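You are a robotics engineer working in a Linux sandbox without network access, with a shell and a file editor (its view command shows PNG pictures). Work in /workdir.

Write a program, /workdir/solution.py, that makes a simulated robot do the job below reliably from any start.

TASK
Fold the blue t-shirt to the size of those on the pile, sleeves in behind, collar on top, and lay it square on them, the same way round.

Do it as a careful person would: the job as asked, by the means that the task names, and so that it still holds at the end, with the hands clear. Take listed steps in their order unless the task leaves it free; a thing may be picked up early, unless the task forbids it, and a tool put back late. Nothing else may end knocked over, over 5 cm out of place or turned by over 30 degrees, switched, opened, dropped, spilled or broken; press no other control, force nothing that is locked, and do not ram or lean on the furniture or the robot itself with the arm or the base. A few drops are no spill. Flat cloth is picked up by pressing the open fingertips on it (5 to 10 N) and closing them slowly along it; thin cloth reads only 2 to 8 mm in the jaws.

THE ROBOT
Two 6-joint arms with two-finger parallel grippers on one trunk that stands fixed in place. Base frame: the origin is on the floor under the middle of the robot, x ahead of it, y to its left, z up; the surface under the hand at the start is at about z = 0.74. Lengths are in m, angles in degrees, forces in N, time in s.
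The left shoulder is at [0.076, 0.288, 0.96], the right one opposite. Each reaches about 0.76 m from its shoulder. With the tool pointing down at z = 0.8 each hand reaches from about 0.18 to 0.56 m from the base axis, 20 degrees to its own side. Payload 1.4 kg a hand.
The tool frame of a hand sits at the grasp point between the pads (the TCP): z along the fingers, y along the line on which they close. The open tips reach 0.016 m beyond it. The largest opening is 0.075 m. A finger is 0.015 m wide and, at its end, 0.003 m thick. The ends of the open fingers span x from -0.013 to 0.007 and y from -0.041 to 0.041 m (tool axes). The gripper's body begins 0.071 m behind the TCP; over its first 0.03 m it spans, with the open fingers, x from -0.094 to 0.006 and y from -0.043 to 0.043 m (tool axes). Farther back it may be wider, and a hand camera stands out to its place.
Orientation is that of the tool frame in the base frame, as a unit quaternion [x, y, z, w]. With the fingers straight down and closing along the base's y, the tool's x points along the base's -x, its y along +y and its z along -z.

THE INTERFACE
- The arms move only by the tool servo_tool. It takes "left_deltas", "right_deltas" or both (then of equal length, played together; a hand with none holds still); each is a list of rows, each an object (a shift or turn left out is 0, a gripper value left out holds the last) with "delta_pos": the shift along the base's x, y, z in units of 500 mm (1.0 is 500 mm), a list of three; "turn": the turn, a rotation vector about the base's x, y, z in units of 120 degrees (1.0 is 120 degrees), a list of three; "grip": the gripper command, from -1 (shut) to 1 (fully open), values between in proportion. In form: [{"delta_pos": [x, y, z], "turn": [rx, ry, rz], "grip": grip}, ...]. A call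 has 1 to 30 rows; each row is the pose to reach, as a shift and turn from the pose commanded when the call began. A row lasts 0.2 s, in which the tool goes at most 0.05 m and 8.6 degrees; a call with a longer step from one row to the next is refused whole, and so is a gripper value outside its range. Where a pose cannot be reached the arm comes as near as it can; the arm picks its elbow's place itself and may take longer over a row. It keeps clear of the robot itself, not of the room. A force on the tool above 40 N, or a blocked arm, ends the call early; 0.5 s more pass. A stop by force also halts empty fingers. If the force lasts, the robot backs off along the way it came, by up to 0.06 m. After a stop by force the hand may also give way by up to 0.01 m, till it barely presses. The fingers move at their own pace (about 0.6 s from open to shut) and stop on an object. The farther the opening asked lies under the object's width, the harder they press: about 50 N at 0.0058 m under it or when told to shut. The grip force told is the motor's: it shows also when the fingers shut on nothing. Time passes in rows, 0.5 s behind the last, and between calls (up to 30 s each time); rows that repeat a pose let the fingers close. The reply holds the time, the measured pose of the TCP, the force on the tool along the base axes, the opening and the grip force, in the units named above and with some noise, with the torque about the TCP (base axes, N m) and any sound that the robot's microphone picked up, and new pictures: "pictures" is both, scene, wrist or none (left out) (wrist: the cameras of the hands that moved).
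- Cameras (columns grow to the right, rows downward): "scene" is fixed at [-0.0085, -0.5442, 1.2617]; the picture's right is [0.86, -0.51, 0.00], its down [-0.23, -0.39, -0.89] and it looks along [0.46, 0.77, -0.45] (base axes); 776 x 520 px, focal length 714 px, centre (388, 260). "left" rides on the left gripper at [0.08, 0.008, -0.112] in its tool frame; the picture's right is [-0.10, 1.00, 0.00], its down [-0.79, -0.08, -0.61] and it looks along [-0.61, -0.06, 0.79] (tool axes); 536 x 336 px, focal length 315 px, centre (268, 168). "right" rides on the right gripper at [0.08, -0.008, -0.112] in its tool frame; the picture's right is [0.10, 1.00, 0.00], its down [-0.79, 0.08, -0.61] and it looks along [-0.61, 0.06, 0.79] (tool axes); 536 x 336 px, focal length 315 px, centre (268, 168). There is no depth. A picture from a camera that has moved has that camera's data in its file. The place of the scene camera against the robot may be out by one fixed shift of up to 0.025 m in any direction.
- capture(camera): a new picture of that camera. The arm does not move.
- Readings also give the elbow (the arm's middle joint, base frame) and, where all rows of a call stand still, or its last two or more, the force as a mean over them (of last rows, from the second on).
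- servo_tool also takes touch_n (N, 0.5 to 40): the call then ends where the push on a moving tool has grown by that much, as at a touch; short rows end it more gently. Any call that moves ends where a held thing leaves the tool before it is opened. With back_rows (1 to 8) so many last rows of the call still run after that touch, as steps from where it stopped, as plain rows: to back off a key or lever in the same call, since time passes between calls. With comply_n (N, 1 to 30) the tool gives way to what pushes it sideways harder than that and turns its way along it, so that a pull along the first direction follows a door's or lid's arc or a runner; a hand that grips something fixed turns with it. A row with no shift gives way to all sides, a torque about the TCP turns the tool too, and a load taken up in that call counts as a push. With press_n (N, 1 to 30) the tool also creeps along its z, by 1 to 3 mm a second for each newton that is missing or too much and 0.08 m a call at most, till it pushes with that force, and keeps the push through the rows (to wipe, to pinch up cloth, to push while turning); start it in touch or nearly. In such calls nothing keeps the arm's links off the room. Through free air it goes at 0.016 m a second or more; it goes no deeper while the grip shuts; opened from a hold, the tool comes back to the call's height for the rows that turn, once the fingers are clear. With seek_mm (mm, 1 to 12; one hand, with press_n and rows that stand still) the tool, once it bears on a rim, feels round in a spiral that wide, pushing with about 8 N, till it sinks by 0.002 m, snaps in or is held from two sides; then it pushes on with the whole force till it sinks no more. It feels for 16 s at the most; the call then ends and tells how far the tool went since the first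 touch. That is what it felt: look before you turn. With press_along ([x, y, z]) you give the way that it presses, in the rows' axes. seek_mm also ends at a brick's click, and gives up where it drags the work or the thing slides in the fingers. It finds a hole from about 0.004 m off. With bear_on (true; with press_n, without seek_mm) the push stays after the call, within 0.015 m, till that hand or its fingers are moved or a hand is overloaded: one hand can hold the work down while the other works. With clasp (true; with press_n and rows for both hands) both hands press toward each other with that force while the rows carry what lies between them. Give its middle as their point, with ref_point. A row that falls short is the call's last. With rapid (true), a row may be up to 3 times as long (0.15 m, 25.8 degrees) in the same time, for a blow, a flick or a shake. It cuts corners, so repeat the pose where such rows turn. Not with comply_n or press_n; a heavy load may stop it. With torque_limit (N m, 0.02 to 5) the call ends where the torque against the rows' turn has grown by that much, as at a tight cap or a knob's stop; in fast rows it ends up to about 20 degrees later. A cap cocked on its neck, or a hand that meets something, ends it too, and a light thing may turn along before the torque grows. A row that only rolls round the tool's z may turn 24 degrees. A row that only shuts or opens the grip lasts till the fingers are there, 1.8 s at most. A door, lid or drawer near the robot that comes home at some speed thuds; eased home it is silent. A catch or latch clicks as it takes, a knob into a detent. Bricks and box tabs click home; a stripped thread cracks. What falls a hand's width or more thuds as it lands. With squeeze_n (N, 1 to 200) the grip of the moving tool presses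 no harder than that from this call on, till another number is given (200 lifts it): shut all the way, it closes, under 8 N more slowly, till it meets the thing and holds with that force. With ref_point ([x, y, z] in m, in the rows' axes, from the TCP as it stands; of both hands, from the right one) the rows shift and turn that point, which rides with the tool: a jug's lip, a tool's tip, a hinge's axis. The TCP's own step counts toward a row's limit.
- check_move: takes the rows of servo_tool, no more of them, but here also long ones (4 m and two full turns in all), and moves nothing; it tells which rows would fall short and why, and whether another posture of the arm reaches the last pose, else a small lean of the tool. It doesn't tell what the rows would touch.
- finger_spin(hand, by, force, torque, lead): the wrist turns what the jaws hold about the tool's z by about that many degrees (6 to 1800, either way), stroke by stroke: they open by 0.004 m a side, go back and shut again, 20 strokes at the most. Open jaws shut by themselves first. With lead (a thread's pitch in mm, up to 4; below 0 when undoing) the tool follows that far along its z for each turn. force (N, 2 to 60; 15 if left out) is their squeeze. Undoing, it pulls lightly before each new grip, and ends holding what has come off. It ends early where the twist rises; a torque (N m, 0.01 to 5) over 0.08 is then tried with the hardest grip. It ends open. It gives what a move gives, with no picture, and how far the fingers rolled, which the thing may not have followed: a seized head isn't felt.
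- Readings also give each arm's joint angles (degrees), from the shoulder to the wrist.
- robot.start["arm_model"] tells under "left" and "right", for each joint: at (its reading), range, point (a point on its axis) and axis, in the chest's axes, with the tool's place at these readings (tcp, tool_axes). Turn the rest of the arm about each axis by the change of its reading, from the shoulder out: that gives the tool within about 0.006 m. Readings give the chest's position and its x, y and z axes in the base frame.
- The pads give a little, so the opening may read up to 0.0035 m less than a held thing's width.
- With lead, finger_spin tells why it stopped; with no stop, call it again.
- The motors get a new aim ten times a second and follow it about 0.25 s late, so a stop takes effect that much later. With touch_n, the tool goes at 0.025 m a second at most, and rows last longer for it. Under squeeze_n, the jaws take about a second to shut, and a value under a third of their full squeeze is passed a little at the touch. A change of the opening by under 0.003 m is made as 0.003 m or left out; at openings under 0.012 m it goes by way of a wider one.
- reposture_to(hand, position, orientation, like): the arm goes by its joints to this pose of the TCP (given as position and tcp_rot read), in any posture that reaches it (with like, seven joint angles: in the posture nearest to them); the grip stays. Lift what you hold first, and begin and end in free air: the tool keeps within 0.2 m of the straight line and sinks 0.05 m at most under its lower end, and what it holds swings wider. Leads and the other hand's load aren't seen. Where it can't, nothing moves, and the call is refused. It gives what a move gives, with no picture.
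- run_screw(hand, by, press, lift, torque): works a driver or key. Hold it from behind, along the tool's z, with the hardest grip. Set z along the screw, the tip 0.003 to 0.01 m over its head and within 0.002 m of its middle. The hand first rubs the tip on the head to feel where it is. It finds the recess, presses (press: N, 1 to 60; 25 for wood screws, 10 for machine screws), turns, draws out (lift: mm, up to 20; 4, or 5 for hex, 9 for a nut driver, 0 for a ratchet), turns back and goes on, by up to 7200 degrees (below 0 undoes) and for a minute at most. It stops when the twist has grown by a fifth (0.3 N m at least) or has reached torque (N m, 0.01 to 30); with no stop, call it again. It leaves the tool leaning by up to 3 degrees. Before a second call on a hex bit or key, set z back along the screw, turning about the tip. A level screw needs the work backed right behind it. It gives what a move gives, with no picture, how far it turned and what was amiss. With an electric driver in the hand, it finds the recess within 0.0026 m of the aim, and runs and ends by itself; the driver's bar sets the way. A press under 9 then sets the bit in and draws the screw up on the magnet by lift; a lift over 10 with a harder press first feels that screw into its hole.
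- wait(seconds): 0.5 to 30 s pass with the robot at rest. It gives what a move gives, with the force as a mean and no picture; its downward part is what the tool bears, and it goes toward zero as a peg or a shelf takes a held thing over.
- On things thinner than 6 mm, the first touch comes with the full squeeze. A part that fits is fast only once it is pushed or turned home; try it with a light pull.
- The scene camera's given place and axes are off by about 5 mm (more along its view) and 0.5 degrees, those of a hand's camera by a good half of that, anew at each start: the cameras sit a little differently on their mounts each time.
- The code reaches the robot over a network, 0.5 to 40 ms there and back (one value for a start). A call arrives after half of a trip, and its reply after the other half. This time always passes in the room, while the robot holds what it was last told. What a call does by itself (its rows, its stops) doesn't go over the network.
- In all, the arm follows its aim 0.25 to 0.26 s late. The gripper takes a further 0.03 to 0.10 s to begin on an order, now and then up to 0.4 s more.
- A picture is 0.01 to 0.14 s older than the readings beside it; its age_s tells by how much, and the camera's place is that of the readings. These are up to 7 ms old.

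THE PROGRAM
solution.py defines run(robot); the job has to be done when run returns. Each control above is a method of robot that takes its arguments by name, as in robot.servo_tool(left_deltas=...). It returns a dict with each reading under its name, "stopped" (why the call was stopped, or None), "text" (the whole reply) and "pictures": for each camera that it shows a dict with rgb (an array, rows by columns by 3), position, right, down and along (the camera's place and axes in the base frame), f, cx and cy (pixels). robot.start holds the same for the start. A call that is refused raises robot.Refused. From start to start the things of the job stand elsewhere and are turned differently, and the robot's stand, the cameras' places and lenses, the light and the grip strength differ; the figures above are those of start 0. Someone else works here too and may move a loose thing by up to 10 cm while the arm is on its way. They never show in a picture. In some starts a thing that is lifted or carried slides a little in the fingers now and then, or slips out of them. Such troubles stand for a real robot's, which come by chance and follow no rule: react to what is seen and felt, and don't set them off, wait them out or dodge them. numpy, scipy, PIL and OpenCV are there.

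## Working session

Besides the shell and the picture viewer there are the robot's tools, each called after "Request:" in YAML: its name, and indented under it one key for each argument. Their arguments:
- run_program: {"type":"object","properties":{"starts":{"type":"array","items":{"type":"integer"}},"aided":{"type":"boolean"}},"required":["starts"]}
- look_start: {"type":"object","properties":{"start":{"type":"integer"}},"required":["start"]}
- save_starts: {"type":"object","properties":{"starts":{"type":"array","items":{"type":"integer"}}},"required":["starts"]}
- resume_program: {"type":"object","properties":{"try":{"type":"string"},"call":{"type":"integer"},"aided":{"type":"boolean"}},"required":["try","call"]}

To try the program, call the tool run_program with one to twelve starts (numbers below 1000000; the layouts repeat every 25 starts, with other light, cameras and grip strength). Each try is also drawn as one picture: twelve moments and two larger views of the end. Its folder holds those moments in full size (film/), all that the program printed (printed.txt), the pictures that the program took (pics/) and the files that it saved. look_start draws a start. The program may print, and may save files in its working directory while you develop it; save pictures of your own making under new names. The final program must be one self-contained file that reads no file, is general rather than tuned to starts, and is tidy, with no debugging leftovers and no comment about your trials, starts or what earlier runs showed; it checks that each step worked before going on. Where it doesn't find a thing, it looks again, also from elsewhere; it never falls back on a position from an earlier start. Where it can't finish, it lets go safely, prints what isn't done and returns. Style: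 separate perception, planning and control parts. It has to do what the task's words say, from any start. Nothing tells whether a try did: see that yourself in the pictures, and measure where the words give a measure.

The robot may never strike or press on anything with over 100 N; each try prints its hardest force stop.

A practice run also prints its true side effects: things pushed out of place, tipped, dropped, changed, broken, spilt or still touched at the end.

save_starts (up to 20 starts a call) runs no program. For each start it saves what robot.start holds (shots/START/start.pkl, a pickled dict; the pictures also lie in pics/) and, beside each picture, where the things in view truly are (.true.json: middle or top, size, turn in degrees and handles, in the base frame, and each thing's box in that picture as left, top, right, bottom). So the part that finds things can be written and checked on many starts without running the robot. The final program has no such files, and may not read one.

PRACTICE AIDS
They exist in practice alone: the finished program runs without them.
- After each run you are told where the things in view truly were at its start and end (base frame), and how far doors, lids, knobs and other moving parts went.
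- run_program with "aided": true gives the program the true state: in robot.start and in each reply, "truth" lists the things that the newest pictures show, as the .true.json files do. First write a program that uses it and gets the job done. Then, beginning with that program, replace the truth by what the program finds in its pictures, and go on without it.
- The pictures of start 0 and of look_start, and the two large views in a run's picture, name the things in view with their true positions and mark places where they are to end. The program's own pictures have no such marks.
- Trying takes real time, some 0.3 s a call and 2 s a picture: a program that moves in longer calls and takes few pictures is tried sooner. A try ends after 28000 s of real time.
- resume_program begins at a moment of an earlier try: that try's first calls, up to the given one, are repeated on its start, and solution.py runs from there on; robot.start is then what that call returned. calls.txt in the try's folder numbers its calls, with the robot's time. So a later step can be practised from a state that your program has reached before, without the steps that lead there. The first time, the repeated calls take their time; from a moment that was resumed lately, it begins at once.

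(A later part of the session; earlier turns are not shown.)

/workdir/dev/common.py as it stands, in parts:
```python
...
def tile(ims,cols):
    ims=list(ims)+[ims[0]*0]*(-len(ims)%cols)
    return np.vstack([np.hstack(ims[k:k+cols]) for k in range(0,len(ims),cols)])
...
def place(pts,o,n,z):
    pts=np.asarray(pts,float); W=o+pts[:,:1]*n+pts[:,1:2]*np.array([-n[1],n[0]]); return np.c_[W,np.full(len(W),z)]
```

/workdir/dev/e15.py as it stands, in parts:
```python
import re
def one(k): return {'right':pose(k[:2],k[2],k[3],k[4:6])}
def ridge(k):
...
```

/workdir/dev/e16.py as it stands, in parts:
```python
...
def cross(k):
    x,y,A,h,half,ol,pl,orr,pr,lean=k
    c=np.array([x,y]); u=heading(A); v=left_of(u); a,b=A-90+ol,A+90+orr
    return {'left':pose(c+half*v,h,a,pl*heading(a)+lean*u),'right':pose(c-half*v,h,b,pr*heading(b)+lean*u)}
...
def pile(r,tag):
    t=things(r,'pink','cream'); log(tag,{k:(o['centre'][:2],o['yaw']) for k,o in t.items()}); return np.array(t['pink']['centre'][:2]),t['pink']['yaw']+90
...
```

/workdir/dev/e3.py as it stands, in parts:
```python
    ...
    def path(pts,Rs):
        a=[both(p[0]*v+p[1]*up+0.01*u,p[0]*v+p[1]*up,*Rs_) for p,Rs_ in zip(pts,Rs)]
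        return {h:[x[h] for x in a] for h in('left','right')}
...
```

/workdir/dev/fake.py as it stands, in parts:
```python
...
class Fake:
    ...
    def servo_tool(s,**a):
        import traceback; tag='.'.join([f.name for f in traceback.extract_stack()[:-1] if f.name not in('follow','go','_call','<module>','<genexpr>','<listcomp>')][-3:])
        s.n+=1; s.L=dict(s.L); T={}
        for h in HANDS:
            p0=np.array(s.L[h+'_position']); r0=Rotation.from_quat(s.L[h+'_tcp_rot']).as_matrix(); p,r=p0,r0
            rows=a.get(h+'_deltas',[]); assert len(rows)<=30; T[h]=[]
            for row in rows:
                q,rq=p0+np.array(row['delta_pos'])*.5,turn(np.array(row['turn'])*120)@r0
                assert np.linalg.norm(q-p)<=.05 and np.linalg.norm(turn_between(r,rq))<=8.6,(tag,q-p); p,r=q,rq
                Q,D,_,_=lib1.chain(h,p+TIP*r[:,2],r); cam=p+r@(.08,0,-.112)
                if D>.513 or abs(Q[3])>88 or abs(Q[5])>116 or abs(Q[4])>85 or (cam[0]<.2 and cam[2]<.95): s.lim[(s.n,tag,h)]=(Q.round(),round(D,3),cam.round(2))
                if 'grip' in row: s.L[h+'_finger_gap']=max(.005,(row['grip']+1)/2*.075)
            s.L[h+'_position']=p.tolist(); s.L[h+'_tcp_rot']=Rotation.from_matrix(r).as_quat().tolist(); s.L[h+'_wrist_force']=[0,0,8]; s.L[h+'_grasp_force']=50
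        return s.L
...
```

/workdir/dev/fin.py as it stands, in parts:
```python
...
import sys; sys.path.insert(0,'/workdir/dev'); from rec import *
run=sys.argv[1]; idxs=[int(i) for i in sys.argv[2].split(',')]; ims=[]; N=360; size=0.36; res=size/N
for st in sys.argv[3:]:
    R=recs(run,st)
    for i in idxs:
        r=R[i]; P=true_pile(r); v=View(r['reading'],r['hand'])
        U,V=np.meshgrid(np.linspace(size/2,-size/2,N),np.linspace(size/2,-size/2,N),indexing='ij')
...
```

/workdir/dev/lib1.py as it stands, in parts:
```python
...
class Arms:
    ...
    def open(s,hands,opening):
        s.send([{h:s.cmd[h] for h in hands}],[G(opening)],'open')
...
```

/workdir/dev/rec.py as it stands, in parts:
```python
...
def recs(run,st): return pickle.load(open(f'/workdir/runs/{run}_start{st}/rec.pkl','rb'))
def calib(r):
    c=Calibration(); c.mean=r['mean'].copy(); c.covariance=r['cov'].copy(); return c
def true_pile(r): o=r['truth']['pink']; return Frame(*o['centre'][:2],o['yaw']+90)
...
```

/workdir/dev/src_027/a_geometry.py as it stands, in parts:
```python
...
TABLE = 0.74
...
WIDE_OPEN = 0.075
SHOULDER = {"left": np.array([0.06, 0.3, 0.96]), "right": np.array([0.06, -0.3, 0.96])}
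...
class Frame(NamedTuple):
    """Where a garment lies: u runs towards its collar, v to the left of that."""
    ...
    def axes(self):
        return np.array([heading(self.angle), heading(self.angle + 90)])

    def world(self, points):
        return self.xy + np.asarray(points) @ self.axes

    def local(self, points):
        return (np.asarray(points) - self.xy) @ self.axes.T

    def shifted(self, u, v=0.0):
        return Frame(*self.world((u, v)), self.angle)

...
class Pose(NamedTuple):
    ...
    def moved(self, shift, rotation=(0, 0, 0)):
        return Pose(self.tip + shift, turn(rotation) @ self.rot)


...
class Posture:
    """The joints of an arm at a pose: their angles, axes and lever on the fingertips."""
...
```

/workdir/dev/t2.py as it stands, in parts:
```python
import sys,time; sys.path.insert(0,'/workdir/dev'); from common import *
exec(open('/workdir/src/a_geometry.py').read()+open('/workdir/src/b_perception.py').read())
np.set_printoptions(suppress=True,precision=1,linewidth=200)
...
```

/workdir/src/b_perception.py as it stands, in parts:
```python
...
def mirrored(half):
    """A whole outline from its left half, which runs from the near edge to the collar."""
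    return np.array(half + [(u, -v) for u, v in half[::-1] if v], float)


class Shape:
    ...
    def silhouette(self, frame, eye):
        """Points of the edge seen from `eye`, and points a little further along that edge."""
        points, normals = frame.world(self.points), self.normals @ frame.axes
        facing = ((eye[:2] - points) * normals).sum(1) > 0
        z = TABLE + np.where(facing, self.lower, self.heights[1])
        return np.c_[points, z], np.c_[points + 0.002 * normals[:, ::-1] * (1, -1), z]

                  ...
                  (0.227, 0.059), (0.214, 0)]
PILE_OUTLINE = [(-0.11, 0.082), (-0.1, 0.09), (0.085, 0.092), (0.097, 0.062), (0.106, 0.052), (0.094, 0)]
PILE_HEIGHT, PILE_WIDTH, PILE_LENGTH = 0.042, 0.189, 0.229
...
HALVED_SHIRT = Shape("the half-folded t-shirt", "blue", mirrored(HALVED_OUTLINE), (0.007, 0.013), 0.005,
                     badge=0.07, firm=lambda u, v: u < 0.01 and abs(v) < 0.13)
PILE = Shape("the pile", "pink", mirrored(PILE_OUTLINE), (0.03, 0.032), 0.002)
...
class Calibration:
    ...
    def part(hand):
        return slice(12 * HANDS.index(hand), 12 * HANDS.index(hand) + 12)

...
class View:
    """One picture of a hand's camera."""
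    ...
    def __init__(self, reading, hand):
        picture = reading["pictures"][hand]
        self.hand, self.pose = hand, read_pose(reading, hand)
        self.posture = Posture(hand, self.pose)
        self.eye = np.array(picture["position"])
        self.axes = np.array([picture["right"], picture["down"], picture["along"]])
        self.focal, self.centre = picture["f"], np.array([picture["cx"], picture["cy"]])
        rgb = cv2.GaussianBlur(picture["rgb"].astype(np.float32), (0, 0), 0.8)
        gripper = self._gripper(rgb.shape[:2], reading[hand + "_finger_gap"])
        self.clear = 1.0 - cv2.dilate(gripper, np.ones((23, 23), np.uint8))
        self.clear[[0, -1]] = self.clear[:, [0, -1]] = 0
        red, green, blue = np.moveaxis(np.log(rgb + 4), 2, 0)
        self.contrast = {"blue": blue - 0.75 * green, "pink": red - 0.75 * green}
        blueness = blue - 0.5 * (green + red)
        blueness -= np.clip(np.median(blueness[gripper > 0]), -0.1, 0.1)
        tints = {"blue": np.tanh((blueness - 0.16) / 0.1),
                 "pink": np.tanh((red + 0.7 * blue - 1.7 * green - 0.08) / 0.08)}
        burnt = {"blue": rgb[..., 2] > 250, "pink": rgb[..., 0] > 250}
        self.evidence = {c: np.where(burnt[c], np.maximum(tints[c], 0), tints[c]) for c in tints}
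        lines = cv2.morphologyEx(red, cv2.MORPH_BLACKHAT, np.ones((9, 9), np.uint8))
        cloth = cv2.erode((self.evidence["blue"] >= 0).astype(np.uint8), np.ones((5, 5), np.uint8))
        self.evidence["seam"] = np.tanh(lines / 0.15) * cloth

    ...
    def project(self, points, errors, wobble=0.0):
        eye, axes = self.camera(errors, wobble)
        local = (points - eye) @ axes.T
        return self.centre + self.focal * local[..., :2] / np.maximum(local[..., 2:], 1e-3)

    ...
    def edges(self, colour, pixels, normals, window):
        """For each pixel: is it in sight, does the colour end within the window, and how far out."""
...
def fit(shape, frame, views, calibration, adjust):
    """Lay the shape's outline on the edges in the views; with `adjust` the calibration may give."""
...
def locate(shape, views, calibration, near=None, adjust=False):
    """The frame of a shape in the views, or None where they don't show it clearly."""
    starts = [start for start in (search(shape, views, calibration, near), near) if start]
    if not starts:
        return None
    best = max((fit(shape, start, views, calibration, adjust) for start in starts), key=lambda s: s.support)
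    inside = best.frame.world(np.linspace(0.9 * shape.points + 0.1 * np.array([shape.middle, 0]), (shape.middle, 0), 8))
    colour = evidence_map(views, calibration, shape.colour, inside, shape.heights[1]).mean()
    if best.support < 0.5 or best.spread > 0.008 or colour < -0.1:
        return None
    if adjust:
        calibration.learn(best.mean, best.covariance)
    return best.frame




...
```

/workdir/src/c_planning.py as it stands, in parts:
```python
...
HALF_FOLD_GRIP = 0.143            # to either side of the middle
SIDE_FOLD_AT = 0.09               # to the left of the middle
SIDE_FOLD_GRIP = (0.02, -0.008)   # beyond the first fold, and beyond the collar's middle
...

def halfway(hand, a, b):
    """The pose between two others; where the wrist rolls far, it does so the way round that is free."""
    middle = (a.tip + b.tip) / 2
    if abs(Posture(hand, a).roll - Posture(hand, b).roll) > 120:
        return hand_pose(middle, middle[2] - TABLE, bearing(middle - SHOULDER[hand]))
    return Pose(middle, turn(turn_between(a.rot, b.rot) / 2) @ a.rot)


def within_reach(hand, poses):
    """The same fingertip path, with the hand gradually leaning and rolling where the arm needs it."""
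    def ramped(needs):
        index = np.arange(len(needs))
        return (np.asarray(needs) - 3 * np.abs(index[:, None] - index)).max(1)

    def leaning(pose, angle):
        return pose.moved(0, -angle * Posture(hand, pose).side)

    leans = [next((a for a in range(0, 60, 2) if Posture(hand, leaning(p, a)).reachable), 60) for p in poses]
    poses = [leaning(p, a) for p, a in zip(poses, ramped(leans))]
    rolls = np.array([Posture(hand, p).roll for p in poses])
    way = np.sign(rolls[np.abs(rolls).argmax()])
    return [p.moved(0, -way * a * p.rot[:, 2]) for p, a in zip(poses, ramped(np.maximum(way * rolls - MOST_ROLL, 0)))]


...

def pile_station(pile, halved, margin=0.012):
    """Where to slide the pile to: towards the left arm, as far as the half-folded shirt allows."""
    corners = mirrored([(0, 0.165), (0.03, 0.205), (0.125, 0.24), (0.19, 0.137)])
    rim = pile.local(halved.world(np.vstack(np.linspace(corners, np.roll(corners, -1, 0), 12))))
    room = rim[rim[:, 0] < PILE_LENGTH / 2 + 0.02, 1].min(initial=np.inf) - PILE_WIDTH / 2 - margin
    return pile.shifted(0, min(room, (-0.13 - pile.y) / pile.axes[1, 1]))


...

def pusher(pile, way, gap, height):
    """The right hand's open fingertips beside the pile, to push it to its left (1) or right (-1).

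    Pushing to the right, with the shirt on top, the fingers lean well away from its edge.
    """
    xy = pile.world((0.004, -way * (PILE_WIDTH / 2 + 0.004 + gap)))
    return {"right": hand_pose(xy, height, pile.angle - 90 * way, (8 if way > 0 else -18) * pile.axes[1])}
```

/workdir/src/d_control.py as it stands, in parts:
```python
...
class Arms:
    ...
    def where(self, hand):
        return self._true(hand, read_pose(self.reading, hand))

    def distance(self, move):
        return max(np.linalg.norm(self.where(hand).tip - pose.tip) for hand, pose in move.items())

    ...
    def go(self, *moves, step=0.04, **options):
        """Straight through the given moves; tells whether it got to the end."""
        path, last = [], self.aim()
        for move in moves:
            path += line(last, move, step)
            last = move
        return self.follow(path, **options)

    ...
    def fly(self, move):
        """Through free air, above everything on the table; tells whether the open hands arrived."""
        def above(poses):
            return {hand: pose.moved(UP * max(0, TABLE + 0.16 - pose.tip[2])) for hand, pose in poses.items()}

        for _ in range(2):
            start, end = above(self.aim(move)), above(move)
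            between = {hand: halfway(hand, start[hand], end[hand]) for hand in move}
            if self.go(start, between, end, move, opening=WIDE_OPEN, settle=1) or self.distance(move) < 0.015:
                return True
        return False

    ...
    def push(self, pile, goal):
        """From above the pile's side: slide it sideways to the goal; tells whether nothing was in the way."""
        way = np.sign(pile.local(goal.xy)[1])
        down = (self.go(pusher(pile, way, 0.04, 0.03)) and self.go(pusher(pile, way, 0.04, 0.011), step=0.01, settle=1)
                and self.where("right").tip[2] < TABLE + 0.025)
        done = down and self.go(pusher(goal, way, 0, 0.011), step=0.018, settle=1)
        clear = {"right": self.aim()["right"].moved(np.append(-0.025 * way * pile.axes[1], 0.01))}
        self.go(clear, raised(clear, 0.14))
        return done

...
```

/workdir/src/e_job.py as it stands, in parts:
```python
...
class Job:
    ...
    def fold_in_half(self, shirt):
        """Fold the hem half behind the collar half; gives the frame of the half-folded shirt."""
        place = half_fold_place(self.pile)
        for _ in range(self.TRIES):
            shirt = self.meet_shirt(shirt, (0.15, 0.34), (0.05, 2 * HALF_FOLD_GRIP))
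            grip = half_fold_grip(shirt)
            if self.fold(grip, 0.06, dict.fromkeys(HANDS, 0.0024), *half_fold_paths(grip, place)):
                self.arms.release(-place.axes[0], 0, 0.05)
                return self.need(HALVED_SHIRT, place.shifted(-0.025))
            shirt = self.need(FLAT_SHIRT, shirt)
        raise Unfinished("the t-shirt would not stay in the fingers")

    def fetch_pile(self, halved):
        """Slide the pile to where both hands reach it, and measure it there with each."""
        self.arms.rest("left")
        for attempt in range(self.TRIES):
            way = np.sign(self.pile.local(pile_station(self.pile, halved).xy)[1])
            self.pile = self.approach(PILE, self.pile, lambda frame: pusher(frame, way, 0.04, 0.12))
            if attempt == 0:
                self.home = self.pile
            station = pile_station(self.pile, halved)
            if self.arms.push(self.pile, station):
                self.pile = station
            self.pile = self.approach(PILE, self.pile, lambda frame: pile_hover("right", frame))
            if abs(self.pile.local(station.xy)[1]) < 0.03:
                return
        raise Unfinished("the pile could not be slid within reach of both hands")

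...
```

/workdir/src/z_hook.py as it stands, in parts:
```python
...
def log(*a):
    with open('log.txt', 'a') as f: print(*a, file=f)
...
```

```bash
cd /workdir && python - <<'EOF'
p='/workdir/src/c_planning.py'; s=open(p).read()
a=s.index('def halfway('); b=s.index('def within_reach(')
s=s[:a]+'''def between(hand, a, b, share):
    """A pose on the way between two others, with the wrist's roll changing evenly, clear of its stops."""
    axis = np.cross(a.rot[:, 2], b.rot[:, 2])
    pose = a.moved(share * (b.tip - a.tip), share * np.degrees(axis))
    roll = np.interp(share, (0, 1), [Posture(hand, end).roll for end in (a, b)])
    for _ in range(3):
        pose = pose.moved(0, (roll - Posture(hand, pose).roll) * pose.rot[:, 2])
    return pose


'''+s[b:]
a=s.index('def pile_station('); b=s.index('def pusher(')
s=s[:a]+'''def pile_station(pile, halved):
    """Where to slide the pile to: towards the left arm, as far as the half-folded shirt allows."""
    corners = mirrored([(0, 0.165), (0.03, 0.205), (0.125, 0.23), (0.19, 0.137)])
    rim = pile.local(halved.world(np.vstack(np.linspace(corners, np.roll(corners, -1, 0), 12))))
    room = rim[rim[:, 0] < 0.105, 1].min(initial=np.inf) - PILE_WIDTH / 2 - 0.012
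    return pile.shifted(0, min(room, (-0.13 - pile.y) / pile.axes[1, 1]))


def half_fold_place(pile):
    """Where to lay the half-folded shirt.

    The right hand must reach it, and the left hand must reach the pile once that stands
    beside it; within these bounds it stays as near the middle of the table as it can.
    """
    def cost(place):
        station = pile_station(pile, place.shifted(-RELEASE_DRAG))
        right_reach = np.linalg.norm(place.world((0.2, -HALF_FOLD_GRIP)) - SHOULDER["right"][:2])
        left_reach = np.linalg.norm(station.world((0.065, -0.105)) - SHOULDER["left"][:2])
        strain = max(0, right_reach - 0.68) + max(0, left_reach - 0.67) + max(0, -0.19 - station.y)
        return place.y + place.world((0.125, 0.24))[1] + 4 * strain

    places = [Frame(x, y, angle) for x in np.arange(0.37, 0.435, 0.01) for y in np.arange(-0.06, 0.2, 0.01)
              for angle in range(35, 51, 5)]
    return min((place for place in places if place.world((-0.05, HALF_FOLD_GRIP))[0] > 0.265
                and place.world((-0.115, SIDE_FOLD_AT))[0] > 0.23), key=cost)


'''+s[b:]
s=s.replace('''SIDE_FOLD_AT = 0.09 ''','''RELEASE_DRAG = 0.025              # how far the half-folded shirt follows the fingers as they leave
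SIDE_FOLD_AT = 0.09 ''')
open(p,'w').write(s)
p='/workdir/src/d_control.py'; s=open(p).read()
s=s.replace('''            between = {hand: halfway(hand, start[hand], end[hand]) for hand in move}
            if self.go(start, between, end, move, opening=WIDE_OPEN, settle=1) or self.distance(move) < 0.015:
''','''            way = [{hand: between(hand, start[hand], end[hand], share) for hand in move} for share in (1 / 3, 2 / 3)]
            if self.go(start, *way, end, move, opening=WIDE_OPEN, settle=1) or self.distance(move) < 0.015:
''')
open(p,'w').write(s)
p='/workdir/src/e_job.py'; s=open(p).read()
s=s.replace("place.shifted(-0.025))","place.shifted(-RELEASE_DRAG))")
open(p,'w').write(s)
p='/workdir/dev/fake.py'; s=open(p).read()
s=s.replace("(cam[0]<.2 and cam[2]<.95)","(cam[0]<.17 and cam[2]<.9)")
open(p,'w').write(s)
EOF
./build.sh && time python dev/fake.py $(seq 0 24) 2>&1 | grep -v Done
```

```text
0 47 calls [ 0.327 -0.485  1.   ] [ 0.43 -0.06 50.  ] [ 0.322 -0.177  1.   ]
1 47 calls [ 0.377 -0.385  1.   ] [ 0.42 -0.01 50.  ] [ 0.374 -0.185  1.   ]
2 47 calls [ 0.327 -0.385  1.   ] [ 0.41 -0.04 50.  ] [ 0.323 -0.177  1.   ]
3 47 calls [ 0.377 -0.335  1.   ] [ 0.42 -0.01 50.  ] [ 0.374 -0.185  1.   ]
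4 47 calls [ 0.327 -0.435  1.   ] [ 0.41 -0.04 50.  ] [ 0.322 -0.177  1.   ]
5 47 calls [ 0.327 -0.385  1.   ] [ 0.41 -0.04 50.  ] [ 0.323 -0.177  1.   ]
6 47 calls [ 0.377 -0.385  1.   ] [ 0.42 -0.01 50.  ] [ 0.374 -0.185  1.   ]
7 47 calls [ 0.377 -0.485  1.   ] [ 0.42 -0.01 45.  ] [ 0.372 -0.189  1.   ]
8 47 calls [ 0.377 -0.435  1.   ] [ 0.42 -0.01 45.  ] [ 0.373 -0.189  1.   ]
9 47 calls [ 0.377 -0.335  1.   ] [ 0.42 -0.01 50.  ] [ 0.374 -0.185  1.   ]
10 47 calls [ 0.327 -0.385  1.   ] [ 0.41 -0.04 50.  ] [ 0.323 -0.177  1.   ]
11 47 calls [ 0.377 -0.435  1.   ] [ 0.42 -0.01 45.  ] [ 0.373 -0.189  1.   ]
12 47 calls [ 0.327 -0.435  1.   ] [ 0.41 -0.04 50.  ] [ 0.322 -0.177  1.   ]
13 48 calls [ 0.427 -0.385  1.   ] [ 0.42  0.03 50.  ] [ 0.423 -0.184  1.   ]
14 48 calls [ 0.427 -0.385  1.   ] [ 0.42  0.03 50.  ] [ 0.423 -0.184  1.   ]
15 47 calls [ 0.327 -0.535  1.   ] [ 0.43 -0.06 50.  ] [ 0.321 -0.177  1.   ]
16 47 calls [ 0.327 -0.335  1.   ] [ 0.41 -0.04 50.  ] [ 0.324 -0.177  1.   ]
17 47 calls [ 0.377 -0.485  1.   ] [ 0.42 -0.01 45.  ] [ 0.372 -0.189  1.   ]
18 47 calls [ 0.377 -0.385  1.   ] [ 0.42 -0.01 50.  ] [ 0.374 -0.185  1.   ]
19 47 calls [ 0.377 -0.485  1.   ] [ 0.42 -0.01 45.  ] [ 0.372 -0.189  1.   ]
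20 47 calls [ 0.327 -0.485  1.   ] [ 0.43 -0.06 50.  ] [ 0.322 -0.177  1.   ]
21 47 calls [ 0.327 -0.435  1.   ] [ 0.41 -0.04 50.  ] [ 0.322 -0.177  1.   ]
22 47 calls [ 0.377 -0.435  1.   ] [ 0.42 -0.01 45.  ] [ 0.373 -0.189  1.   ]
23 47 calls [ 0.327 -0.435  1.   ] [ 0.41 -0.04 50.  ] [ 0.322 -0.177  1.   ]
24 47 calls [ 0.327 -0.485  1.   ] [ 0.43 -0.06 50.  ] [ 0.322 -0.177  1.   ]
real	0m17.957s
user	0m18.052s
sys	0m0.096s
```

Request:
run_program:
  starts: [53,1012]
  aided: true

```text
start 53: the program ran to its end; ended at 138 s after 66 calls; force stops 0; side effects: none; picture: runs/028_start53/film.png
truly, at the start (base frame, m): blue t-shirt middle [0.513, 0.104, 0.742], its own corners (two of the hem, then the upper outer ends) [[0.233, 0.159, 0.742], [0.371, -0.144, 0.742], [0.722, -0.078, 0.743], [0.512, 0.381, 0.743]], the middle of its top edge [0.697, 0.188, 0.742], 100% lying open; folded pink t-shirt middle [0.377, -0.335, 0.771], turned -89.0 degrees; folded cream t-shirt middle [0.387, -0.331, 0.75], turned -91.0 degrees; red oak leaf middle [0.332, 0.52, 0.753], turned -90.0 degrees; leaf rest middle [0.375, 0.52, 0.746], turned -90.0 degrees; green salal leaf middle [0.247, 0.52, 0.753], turned -90.0 degrees; yellow beech leaf middle [0.417, 0.52, 0.753], turned -90.0 degrees; press lid middle [0.502, 0.52, 0.758], turned -90.0 degrees
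truly, at the end (base frame, m): blue t-shirt middle [0.465, 0.06, 0.747], its own corners (two of the hem, then the upper outer ends) [[0.388, 0.225, 0.742], [0.647, 0.035, 0.752], [0.647, -0.054, 0.741], [0.337, 0.173, 0.741]], the middle of its top edge [0.528, 0.161, 0.742], 55% lying open; folded pink t-shirt middle [0.377, -0.335, 0.771], turned -89.0 degrees; folded cream t-shirt middle [0.387, -0.331, 0.75], turned -91.0 degrees; green salal leaf middle [0.247, 0.52, 0.753], turned -90.0 degrees; red oak leaf middle [0.332, 0.52, 0.753], turned -90.0 degrees; leaf rest middle [0.375, 0.52, 0.746], turned -90.0 degrees
Not done: the t-shirt is not folded on the pile: the pile could not be seen clearly from close by

start 1012: the program ran to its end; ended at 95 s after 50 calls; force stops 0; side effects: none; picture: runs/028_start1012/film.png
truly, at the start (base frame, m): blue t-shirt middle [0.417, -0.05, 0.742], its own corners (two of the hem, then the upper outer ends) [[0.173, 0.097, 0.742], [0.2, -0.235, 0.742], [0.552, -0.293, 0.743], [0.511, 0.21, 0.743]], the middle of its top edge [0.619, -0.034, 0.742], 100% lying open; folded pink t-shirt middle [0.327, -0.435, 0.771], turned -89.0 degrees; folded cream t-shirt middle [0.337, -0.431, 0.75], turned -91.0 degrees; leaf rest middle [0.325, 0.42, 0.746], turned -90.0 degrees; yellow beech leaf middle [0.367, 0.42, 0.753], turned -90.0 degrees; press lid middle [0.452, 0.42, 0.758], turned -90.0 degrees
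truly, at the end (base frame, m): blue t-shirt middle [0.475, 0.009, 0.747], its own corners (two of the hem, then the upper outer ends) [[0.419, 0.192, 0.742], [0.652, -0.041, 0.742], [0.599, -0.109, 0.741], [0.347, 0.142, 0.741]], the middle of its top edge [0.561, 0.089, 0.745], 54% lying open; folded pink t-shirt middle [0.327, -0.435, 0.771], turned -89.0 degrees; red oak leaf middle [0.282, 0.42, 0.753], turned -90.0 degrees; green salal leaf middle [0.197, 0.42, 0.753], turned -90.0 degrees; leaf rest middle [0.325, 0.42, 0.746], turned -90.0 degrees; folded cream t-shirt middle [0.337, -0.431, 0.75], turned -91.0 degrees; yellow beech leaf middle [0.367, 0.42, 0.753], turned -90.0 degrees; press lid middle [0.452, 0.42, 0.758], turned -90.0 degrees
Not done: the t-shirt is not folded on the pile: the half-folded t-shirt was not found
```

```bash
cd /workdir && grep -v '^#\|cal \[' runs/028_start53/log.txt | cut -c1-170; echo; grep -v '^#\|cal \[' runs/028_start1012/log.txt | cut -c1-170; grep pinch runs/028_start53/log.txt | cut -c1-200
```

```text
LOC the blue t-shirt [-1, -1] ok (0.301 0.011 22.9) sup 0.97 spread 1.2 err [ 0.2 -2.7] -1.7
LOC the blue t-shirt [0, 1] ok (0.300 0.012 22.1) sup 0.99 spread 1.0 err [-0.2 -4.5] -2.5
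LOC the pile [2] NONE (0.377 -0.342 -1.9) sup 0.45 spread 32.2 err [ 0.1 -7.1] -2.9
LOC the pile [3] ok (0.380 -0.340 -0.7) sup 0.75 spread 2.6 err [ 3.4 -4.8] -1.7
LOC the blue t-shirt [4, 5] ok (0.304 0.010 22.3) sup 0.98 spread 0.9 err [ 3.1 -7.3] -2.3
LOC the blue t-shirt [6, 7] ok (0.305 0.012 21.7) sup 0.94 spread 1.4 err [ 4.7 -8.1] -2.9
LOC the half-folded t-shirt [8] NONE (0.411 -0.005 48.1) sup 0.98 spread 6.0 neck [201.6  23.3]
LOC the half-folded t-shirt [9] NONE (0.410 -0.016 53.0) sup 0.73 spread 4.2 neck [211.8  12.4]
LOC the half-folded t-shirt [10] NONE (0.410 -0.005 48.2) sup 0.98 spread 6.0 neck [202.2  22.5]
LOC the half-folded t-shirt [11] NONE (0.408 -0.010 50.1) sup 0.78 spread 7.0 neck [208.6  17.5]
LOC the half-folded t-shirt [12] NONE (0.410 -0.004 48.2) sup 1.00 spread 5.9 neck [202.   22.1]
LOC the half-folded t-shirt [13] NONE (0.414 -0.029 50.0) sup 0.00 spread 63.4 neck [219.   34.8]
LOC the half-folded t-shirt [14] ok (0.411 -0.017 53.1) sup 0.78 spread 4.4 neck [212.2  13.4]
LOC the pile [15] NONE (0.380 -0.342 -2.7) sup 0.45 spread 3.7 err [ 3.1 -6.6] -3.7
LOC the pile [16] ok (0.385 -0.342 -1.2) sup 0.74 spread 2.6 err [ 7.8 -6.8] -2.2
LOC the pile [17] NONE (0.380 -0.341 -2.8) sup 0.40 spread 4.3 err [ 3.2 -6.3] -3.8
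LOC the pile [18] ok (0.385 -0.342 -1.2) sup 0.76 spread 2.6 err [ 7.9 -6.7] -2.2
LOC the pile [19] NONE (0.381 -0.342 -2.7) sup 0.38 spread 4.7 err [ 3.6 -6.7] -3.7
LOC the pile [20] ok (0.385 -0.342 -1.2) sup 0.74 spread 2.6 err [ 7.8 -6.9] -2.2
LOC the pile [21] NONE (0.380 -0.341 -2.7) sup 0.38 spread 4.7 err [ 3.5 -6.4] -3.7
LOC the pile [22] ok (0.385 -0.342 -1.2) sup 0.74 spread 2.6 err [ 7.8 -6.7] -2.2
wall 142

LOC the blue t-shirt [-1, -1] ok (0.189 -0.072 4.6) sup 0.98 spread 1.1 err [ 2.  -3.6] -0.0
LOC the blue t-shirt [0, 1] ok (0.186 -0.072 5.1) sup 0.98 spread 0.8 err [-1.1 -0.7] 0.5
LOC the pile [2] ok (0.326 -0.439 0.3) sup 0.69 spread 2.0 err [-0.9 -4.2] -0.7
LOC the blue t-shirt [3, 4] ok (0.182 -0.071 5.0) sup 0.97 spread 0.8 err [-4.8 -0.6] 0.3
LOC the blue t-shirt [5, 6] ok (0.180 -0.071 5.1) sup 0.98 spread 1.4 err [-6.5  0.3] 0.4
LOC the half-folded t-shirt [7] NONE (0.401 -0.063 44.6) sup 1.00 spread 6.1 neck [220.5  -3.5]
LOC the half-folded t-shirt [8] NONE (0.399 -0.066 45.3) sup 0.98 spread 3.7 neck [223.9  -6.2]
LOC the half-folded t-shirt [9] NONE (0.402 -0.064 43.7) sup 1.00 spread 5.8 neck [220.2   1. ]
LOC the half-folded t-shirt [10] NONE (0.400 -0.063 45.3) sup 0.90 spread 5.6 neck [221.1  -7.1]
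LOC the half-folded t-shirt [11] NONE (0.403 -0.064 43.7) sup 1.00 spread 6.0 neck [220.1   0.8]
LOC the half-folded t-shirt [12] NONE (0.404 -0.059 50.0) sup 0.00 spread 63.4 neck [214.5 -25.1]
LOC the half-folded t-shirt [13] NONE (0.399 -0.066 45.4) sup 0.98 spread 3.7 neck [224.4  -6.3]
LOC the half-folded t-shirt [14] NONE (0.402 -0.064 43.8) sup 1.00 spread 5.9 neck [220.7   0.9]
LOC the half-folded t-shirt [15] NONE (0.404 -0.059 50.0) sup 0.00 spread 63.4 neck [214.5 -25.1]
LOC the half-folded t-shirt [16] NONE (0.412 -0.061 53.0) sup 0.00 spread 63.4 neck [209.4 -29.2]
LOC the half-folded t-shirt [17] NONE (0.401 -0.063 44.8) sup 0.95 spread 6.2 neck [221.   -4.7]
wall 117
#7 t=22 fold.take.pinch | l [455. 225. 24.] e[ 1. -0. 3.] Fz 0.3 gap 0.0600 0N | r [562. -41. 26.] e[ 1. -1. 2.] Fz 1.3 gap 0.0600 0N
#8 t=25 fold.take.pinch | l [455. 225. 7.] e[16. -3. 22.] Fz 10.3 gap 0.0600 0N | r [562. -40. 5.] e[21. 11. 39.] Fz 7.8 gap 0.0598 0N
#9 t=33 fold.take.pinch | l [457. 226. 6.] e[18. -3. 22.] Fz 9.8 gap 0.0083 3N | r [554. -38. 5.] e[13. 13. 39.] Fz 8.8 gap 0.0083 1N
#10 t=34 take.pinch.grip | l [458. 226. 6.] e[19. -3. 22.] Fz 10.2 gap 0.0039 37N | r [554. -38. 5.] e[13. 13. 39.] Fz 8.9 gap 0.0032 33N
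```

```bash
cd /workdir && cat > dev/q4.py <<'EOF'
import sys,re; sys.path.insert(0,'/workdir/dev'); from rec import *
ims=[]
for a in sys.argv[1:]:
    run,st,i=a.split(':'); r=recs(run,st)[int(i)]; v=View(r['reading'],r['hand']); c=calib(r); g=fit(PILE,true_pile(r),[v],c,False)
    e=c.mean[c.part(v.hand)]; P,Q=PILE.silhouette(g.frame,v.eye); p=v.project(P,e); al=v.project(Q,e)-p; n=al[:,::-1]*(1,-1)/np.linalg.norm(al,axis=1,keepdims=True)
    ins,f,off=v.edges('pink',p,n,14); im=np.ascontiguousarray(r['reading']['pictures'][r['hand']]['rgb'][...,::-1]); im=cv2.resize(im,None,fx=1.45,fy=1.45)
    for a_,b,ok,s in zip(p,p+n*off[:,None],f,ins):
        if s: cv2.circle(im,tuple((a_*1.45).astype(int).tolist()),2,(0,0,255),-1)
        if ok: cv2.circle(im,tuple((b*1.45).astype(int).tolist()),2,(255,0,0),-1)
    im=np.ascontiguousarray(im[::-1,::-1]); cv2.putText(im,f'{a} {g.support:.2f}',(3,14),0,.5,(0,255,255),1); ims.append(im)
cv2.imwrite('v/a.png',tile(ims,2))
EOF
python dev/q4.py 028:53:15 028:53:16 028:1012:2 027:4:8
```

```text
(no output)
```

View /workdir/v/a.png

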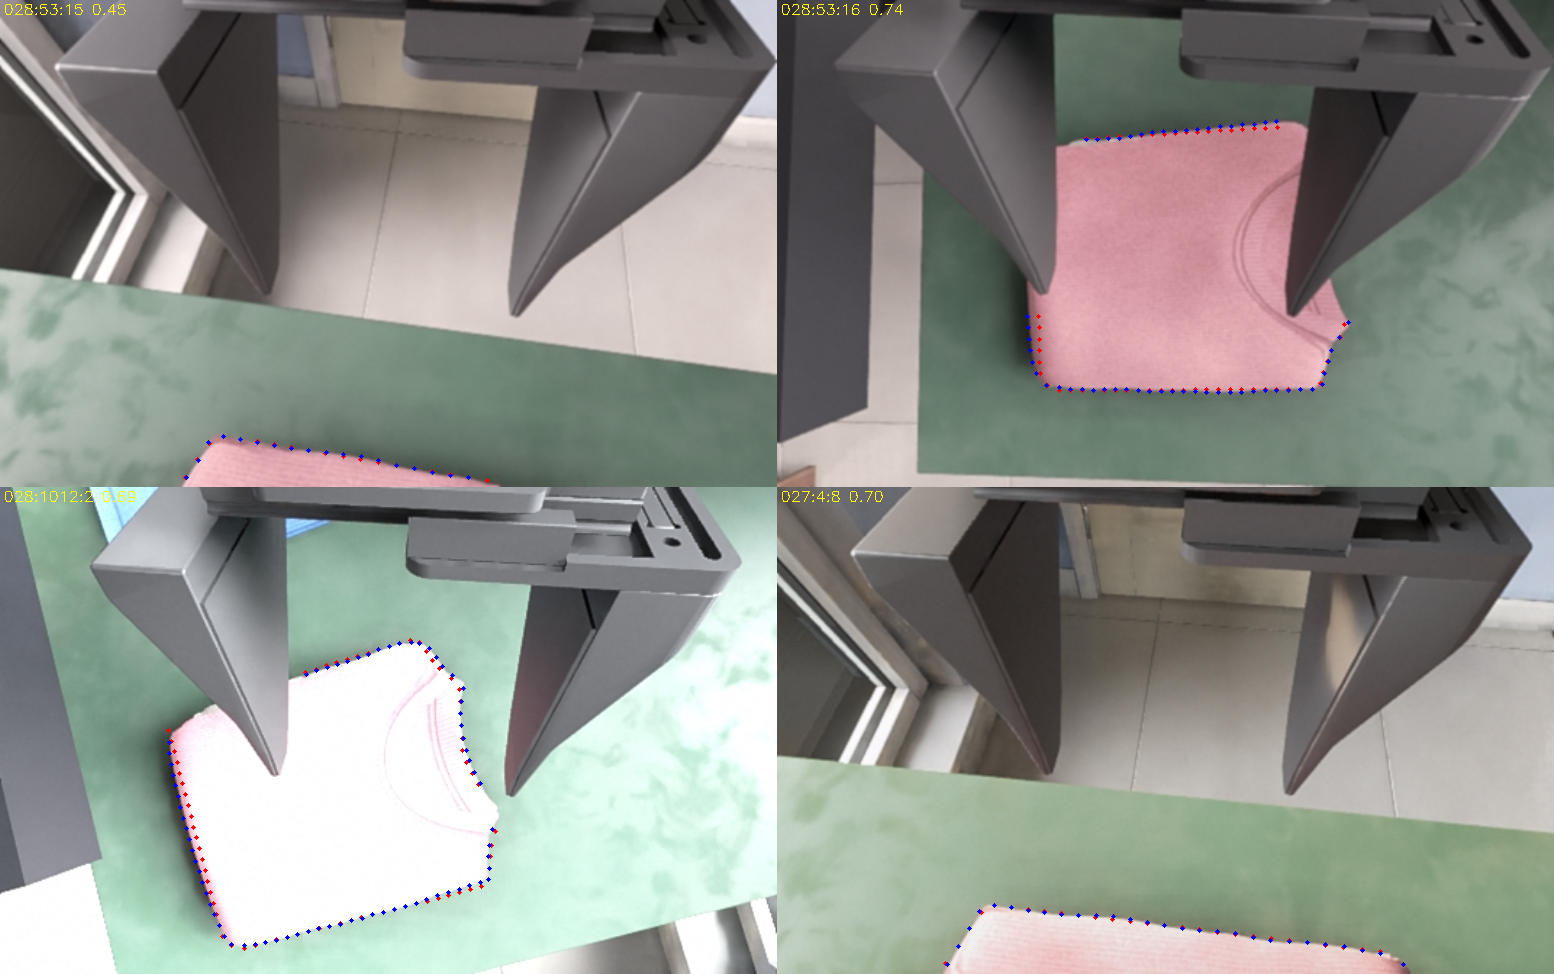

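```bash
cd /workdir && python - <<'EOF'
p='/workdir/src/b_perception.py'; s=open(p).read()
s=s.replace("PILE_OUTLINE = [(-0.11, 0.082), (-0.1, 0.09), (0.085, 0.092),","PILE_OUTLINE = [(-0.116, 0.08), (-0.1, 0.0905), (0.085, 0.0925),")
s=s.replace("    inside = best.frame.world(np.linspace(0.9 * shape.points + 0.1 * np.array([shape.middle, 0]), (shape.middle, 0), 8))\n","    inside = best.frame.world(np.linspace(shape.outline, (shape.middle, 0), 12)[1:7])\n")
open(p,'w').write(s)
p='/workdir/src/d_control.py'; s=open(p).read()
s=s.replace('''        down = (self.go(pusher(pile, way, 0.04, 0.03)) and self.go(pusher(pile, way, 0.04, 0.011), step=0.01, settle=1)
                and self.where("right").tip[2] < TABLE + 0.025)
''','''        gap = 0.025 if way > 0 else 0.04
        down = (self.go(pusher(pile, way, gap, 0.12), pusher(pile, way, gap, 0.03))
                and self.go(pusher(pile, way, gap, 0.011), step=0.01, settle=1)
                and self.where("right").tip[2] < TABLE + 0.025)
''').replace("From above the pile's side: slide it","From above the pile: slide it")
open(p,'w').write(s)
p='/workdir/src/e_job.py'; s=open(p).read()
s=s.replace("pusher(frame, way, 0.04, 0.12))","pusher(frame, way, -0.06, 0.15))")
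open(p,'w').write(s)
EOF
./build.sh && cat > dev/q5.py <<'EOF'
import sys,re; sys.path.insert(0,'/workdir/dev'); from rec import *
for st in ('53','1012'):
    R=recs('028',st); L=open(f'/workdir/runs/028_start{st}/log.txt').read()
    for name,i,x,y,a in re.findall(r'LOC the (half-folded t-shirt|pile) \[(\d+)\] \S+ \((\S+) (\S+) (\S+)\)',L)[:6]:
        r=R[int(i)]; v=View(r['reading'],r['hand']); sh=PILE if name=='pile' else HALVED_SHIRT; F=Frame(float(x),float(y),float(a))
        f=locate(sh,[v],calib(r),F); print(st,name,i,f and np.round(f,3).tolist(),'%.2f'%fit(sh,F,[v],calib(r),False).support,(f.xy-true_pile(r).xy)*1000 if f and sh is PILE else '')
EOF
python dev/q5.py
```

```text
53 pile 2 None 0.45 
53 pile 3 [0.381, -0.339, -0.584] 0.92 [ 3.5 -4.4]
53 half-folded t-shirt 8 [0.411, -0.005, 48.024] 0.98 
53 half-folded t-shirt 9 [0.41, -0.016, 53.009] 0.73 
53 half-folded t-shirt 10 [0.41, -0.005, 48.076] 0.98 
53 half-folded t-shirt 11 [0.408, -0.01, 50.155] 0.78 
1012 pile 2 [0.327, -0.439, 0.246] 0.86 [ 0.2 -3.9]
1012 half-folded t-shirt 7 [0.401, -0.063, 44.477] 1.00 
1012 half-folded t-shirt 8 [0.399, -0.066, 45.345] 0.98 
1012 half-folded t-shirt 9 [0.402, -0.064, 43.662] 1.00 
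1012 half-folded t-shirt 10 [0.4, -0.063, 45.265] 0.90 
1012 half-folded t-shirt 11 [0.403, -0.064, 43.721] 1.00 
```

Request:
run_program:
  starts: [53,1012]
  aided: true

```text
start 53: the program ran to its end; ended at 135 s after 67 calls; force stops 0; side effects: none; picture: runs/029_start53/film.png
truly, at the start (base frame, m): blue t-shirt middle [0.513, 0.104, 0.742], its own corners (two of the hem, then the upper outer ends) [[0.233, 0.159, 0.742], [0.371, -0.144, 0.742], [0.722, -0.078, 0.743], [0.512, 0.381, 0.743]], the middle of its top edge [0.697, 0.188, 0.742], 100% lying open; folded pink t-shirt middle [0.377, -0.335, 0.771], turned -89.0 degrees; folded cream t-shirt middle [0.387, -0.331, 0.75], turned -91.0 degrees; red oak leaf middle [0.332, 0.52, 0.753], turned -90.0 degrees; leaf rest middle [0.375, 0.52, 0.746], turned -90.0 degrees; green salal leaf middle [0.247, 0.52, 0.753], turned -90.0 degrees; yellow beech leaf middle [0.417, 0.52, 0.753], turned -90.0 degrees; press lid middle [0.502, 0.52, 0.758], turned -90.0 degrees
truly, at the end (base frame, m): blue t-shirt middle [0.383, -0.328, 0.796], its own corners (two of the hem, then the upper outer ends) [[0.467, -0.326, 0.783], [0.462, -0.34, 0.788], [0.436, -0.342, 0.788], [0.384, -0.374, 0.795]], the middle of its top edge [0.496, -0.32, 0.778], 27% lying open; folded pink t-shirt middle [0.379, -0.335, 0.771], turned -89.0 degrees; folded cream t-shirt middle [0.391, -0.336, 0.75], turned -91.0 degrees; green salal leaf middle [0.247, 0.52, 0.753], turned -90.0 degrees; red oak leaf middle [0.332, 0.52, 0.753], turned -90.0 degrees; leaf rest middle [0.375, 0.52, 0.746], turned -90.0 degrees; press lid middle [0.502, 0.52, 0.758], turned -90.0 degrees
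Not done: the collar does not show in the middle on top

start 1012: the program ran to its end; ended at 185 s after 90 calls; force stops 0; side effects: none; picture: runs/029_start1012/film.png
truly, at the start (base frame, m): blue t-shirt middle [0.417, -0.05, 0.742], its own corners (two of the hem, then the upper outer ends) [[0.173, 0.097, 0.742], [0.2, -0.235, 0.742], [0.552, -0.293, 0.743], [0.511, 0.21, 0.743]], the middle of its top edge [0.619, -0.034, 0.742], 100% lying open; folded pink t-shirt middle [0.327, -0.435, 0.771], turned -89.0 degrees; folded cream t-shirt middle [0.337, -0.431, 0.75], turned -91.0 degrees; leaf rest middle [0.325, 0.42, 0.746], turned -90.0 degrees; yellow beech leaf middle [0.367, 0.42, 0.753], turned -90.0 degrees; press lid middle [0.452, 0.42, 0.758], turned -90.0 degrees
truly, at the end (base frame, m): blue t-shirt middle [0.309, -0.422, 0.79], its own corners (two of the hem, then the upper outer ends) [[0.404, -0.411, 0.783], [0.376, -0.447, 0.783], [0.308, -0.425, 0.783], [0.32, -0.469, 0.791]], the middle of its top edge [0.429, -0.408, 0.783], 32% lying open; red oak leaf middle [0.282, 0.42, 0.753], turned -90.0 degrees; green salal leaf middle [0.197, 0.42, 0.753], turned -90.0 degrees; leaf rest middle [0.325, 0.42, 0.746], turned -90.0 degrees; folded pink t-shirt middle [0.326, -0.434, 0.771], turned -88.0 degrees; yellow beech leaf middle [0.367, 0.42, 0.753], turned -90.0 degrees; folded cream t-shirt middle [0.336, -0.43, 0.75], turned -91.0 degrees; press lid middle [0.452, 0.42, 0.758], turned -90.0 degrees
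Not done: the collar does not show in the middle on top; the pile was not found
```

```bash
cd /workdir && for s in 53 1012; do grep -v '^#\|cal \[\|blue t' runs/029_start$s/log.txt | cut -c1-150 | head -24; grep "grip\|pinch" runs/029_start$s/log.txt | tail -9 | cut -c1-170; done
python - <<'EOF'
s=open('/workdir/dev/fin.py').read()
s=s.replace("run=sys.argv[1]; idxs=[int(i) for i in sys.argv[2].split(',')]; ims=[]","import re\nrun=sys.argv[1]; which=sys.argv[2]; ims=[]")
s=s.replace("    for i in idxs:\n","    L=open(f'/workdir/runs/{run}_start{st}/log.txt').read(); m=re.findall(r'OVER \\[(\\d+), (\\d+)\\]',L)\n    if not m: print(st,'no packet'); continue\n    for i in [int(m[-1][int(k)]) for k in which.split(',')]:\n")
open('/workdir/dev/fin.py','w').write(s)
EOF
python dev/fin.py 029 0,1 53 1012
```

```text
LOC the pile [2] NONE (0.375 -0.341 -1.9) sup 0.42 spread 32.4 err [-2. -6.] -2.9
LOC the pile [3] ok (0.380 -0.339 -0.4) sup 0.96 spread 2.3 err [ 2.7 -3.8] -1.4
LOC the half-folded t-shirt [8] ok (0.399 -0.019 39.4) sup 1.00 spread 5.7 neck [201.6  11. ]
LOC the pile [9] ok (0.376 -0.342 -0.2) sup 0.82 spread 3.0 err [-0.6 -7.4] -1.2
LOC the pile [10] ok (0.376 -0.209 3.4) sup 0.50 spread 2.9 err [ 2.9 -4.5] -1.6
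LOC the pile [11, 12] ok (0.387 -0.205 5.0) sup 0.58 spread 1.8 err [14.  -1.4] 0.0
LOC the half-folded t-shirt [13] ok (0.392 -0.020 40.5) sup 0.96 spread 6.1 neck [208.3   4.3]
COL [14] [ 1. -4.] 6.0 neck [27.   5.5]
  >> stopped in row 7 (left hand): the held thing left the tool; the commanded pose is now the measured one
COL [15] NONE
OVER [15, 16] [ 2.5 -3.5  7.5 -1.5] pile (0.3870 -0.2054 5.0)
LOC the folded t-shirt [17] ok (0.409 -0.338 -7.1) sup 0.93 spread 7.4 err [29.9 -2.7] -8.1
wall 334
#9 t=28 fold.take.pinch | l [455. 225. 6.] e[17. -4. 22.] Fz 9.1 gap 0.0078 3N | r [557. -38. 4.] e[17. 13. 38.] Fz 8.8 gap 0.0079 2N
#10 t=29 take.pinch.grip | l [455. 225. 6.] e[17. -3. 22.] Fz 10.2 gap 0.0039 41N | r [557. -37. 5.] e[17. 14. 39.] Fz 8.2 gap 0.0034 37N
#13 t=38 fold_in_half.release.grip | l [330. 92. 25.] e[ 4. -1. 3.] Fz 0.9 gap 0.0196 0N | r [ 533. -110. 26.] e[-0. 3. 4.] Fz 0.6 gap 0.0203 0N
#30 t=84 fold.take.pinch | l [469. 156. 27.] e[ 0. -2. 4.] Fz 1.1 gap 0.0648 0N | r [347. 61. 28.] e[-2. -0. 2.] Fz 2.1 gap 0.0650 0N
#31 t=87 fold.take.pinch | l [469. 158. 6.] e[14. -5. 23.] Fz 8.4 gap 0.0648 0N | r [349. 63. 8.] e[15. 22. 29.] Fz 11.0 gap 0.0650 0N
#32 t=89 fold.take.pinch | l [469. 156. 8.] e[0. 0. 0.] Fz 1.1 gap 0.0115 0N | r [353. 68. 11.] e[0. 0. 0.] Fz 1.3 gap 0.0089 4N
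#33 t=91 fold.take.pinch | l [469. 157. 6.] e[14. -6. 23.] Fz 9.1 gap 0.0081 4N | r [353. 67. 8.] e[19. 26. 29.] Fz 9.4 gap 0.0089 4N
#34 t=92 take.pinch.grip | l [468. 156. 7.] e[14. -7. 23.] Fz 9.5 gap 0.0054 46N | r [353. 67. 8.] e[19. 26. 29.] Fz 9.3 gap 0.0058 40N
#37 t=105 fold_onto_pile.release.grip | l [ 455. -146. 70.] e[-3. -3. 2.] Fz -0.0 gap 0.0203 0N | r [ 302. -159. 65.] e[ 0. -3. -3.] Fz 0.4 gap 0.0196 0N
LOC the pile [2] ok (0.327 -0.439 0.3) sup 0.84 spread 1.9 err [ 0.  -3.9] -0.7
LOC the half-folded t-shirt [7] ok (0.405 -0.058 46.9) sup 1.00 spread 5.8 neck [219.6  -0.4]
LOC the pile [8] ok (0.325 -0.440 1.9) sup 0.72 spread 3.4 err [-2.2 -4.9] 0.9
LOC the pile [9] ok (0.317 -0.181 1.8) sup 0.59 spread 2.2 err [-1.8  0.1] -1.2
LOC the pile [10, 11] ok (0.320 -0.183 3.0) sup 0.74 spread 1.7 err [ 1.  -2.3] -0.0
LOC the half-folded t-shirt [12] ok (0.407 -0.054 48.0) sup 0.96 spread 5.7 neck [215.6  -6.5]
COL [13] [2. 7.] -6.0 neck [ 33.8 -10. ]
  >> left hand out of reach, approached as far as the arm can: row 1 (row 1: the arm can't take that pose from this posture; short by 0.0 m and 4.0 de
COL [14] [ 4. 39.] -18.0 neck [34.9 -2.3]
OVER [14, 15] [-12.5  23.5  10.5   1.5] pile (0.3200 -0.1833 3.0)
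LOC the folded t-shirt [16] NONE (0.313 -0.446 3.4) sup 0.40 spread 10.5 err [-12.7 -12.4] 1.4
LOC the folded t-shirt [17] NONE (0.317 -0.421 -1.4) sup 0.26 spread 24.8 err [-9.3 13.4] -3.4
LOC the folded t-shirt [18] NONE (0.322 -0.420 -3.8) sup 0.40 spread 9.6 err [-4.3 14.1] -5.8
LOC the folded t-shirt [19] NONE (0.319 -0.422 -4.3) sup 0.37 spread 14.1 err [-7.3 12.4] -6.3
LOC the pile [20] NONE (0.308 -0.452 4.6) sup 0.46 spread 2.7 err [-18.4 -18.4] 2.6
LOC the pile [21] NONE (0.310 -0.449 6.9) sup 0.35 spread 7.3 err [-15.8 -15.2] 4.9
LOC the pile [22] NONE (0.310 -0.444 -6.4) sup 0.36 spread 3.6 err [-16.3  -9.7] -8.4
LOC the pile [23] NONE (0.307 -0.451 -6.5) sup 0.28 spread 3.4 err [-19.  -16.6] -8.5
LOC the pile [24] NONE (0.325 -0.439 1.9) sup 0.00 spread 63.4 err [-1.2 -5.5] -0.1
LOC the pile [25] NONE (0.310 -0.417 -5.8) sup 0.59 spread 3.0 err [-15.5  16.8] -7.8
LOC the pile [26] NONE (0.325 -0.439 1.9) sup 0.00 spread 63.4 err [-1.2 -5.5] -0.1
wall 483
#30 t=86 fold.take.pinch | l [448. 142. -3.] e[ 8. -6. 14.] Fz 4.1 gap 0.0650 0N | r [354. 22. 10.] e[18. 20. 28.] Fz 11.7 gap 0.0650 0N
#31 t=87 fold.take.pinch | l [448. 141. -5.] e[13. -9. 20.] Fz 7.7 gap 0.0650 0N | r [354. 22. 10.] e[18. 20. 29.] Fz 11.2 gap 0.0650 0N
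#32 t=91 fold.take.pinch | l [448. 140. -5.] e[13. -9. 20.] Fz 6.6 gap 0.0074 8N | r [356. 24. 10.] e[20. 22. 29.] Fz 8.7 gap 0.0080 11N
#33 t=97 take.pinch.grip | l [448. 141. -5.] e[13. -9. 20.] Fz 7.1 gap 0.0074 8N | r [356. 24. 10.] e[20. 22. 29.] Fz 9.6 gap 0.0080 10N
#34 t=98 take.pinch.grip | l [448. 140. -2.] e[0. 0. 0.] Fz 1.1 gap 0.0074 6N
#35 t=103 take.pinch.grip | l [448. 140. -2.] e[0. 0. 0.] Fz 1.2 gap 0.0074 6N
#36 t=104 take.pinch.grip | r [357. 25. 10.] e[21. 22. 29.] Fz 8.9 gap 0.0080 9N
#37 t=110 take.pinch.grip | r [357. 25. 10.] e[21. 22. 29.] Fz 9.1 gap 0.0077 9N
#40 t=123 fold_onto_pile.release.grip | l [ 382. -120. 48.] e[-14. 4. -20.] Fz 0.3 gap 0.0202 0N | r [ 236. -131. 69.] e[0. 0. 1.] Fz 0.3 gap 0.0195 0N
53 corners [[-90.0, 106.0], [-74.0, -73.0], [111.0, -90.0], [114.0, 90.0]] neck [116.  12.] top 0.831 zc [0.811, 0.815, 0.786, 0.788] own z [0.783, 0.789, 0.789, 0.795]
1012 corners [[-111.0, -109.0], [75.0, -92.0], [107.0, 100.0], [-91.0, 130.0]] neck [102.  24.] top 0.811 zc [0.773, 0.79, 0.787, 0.781] own z [0.783, 0.783, 0.783, 0.791]
```

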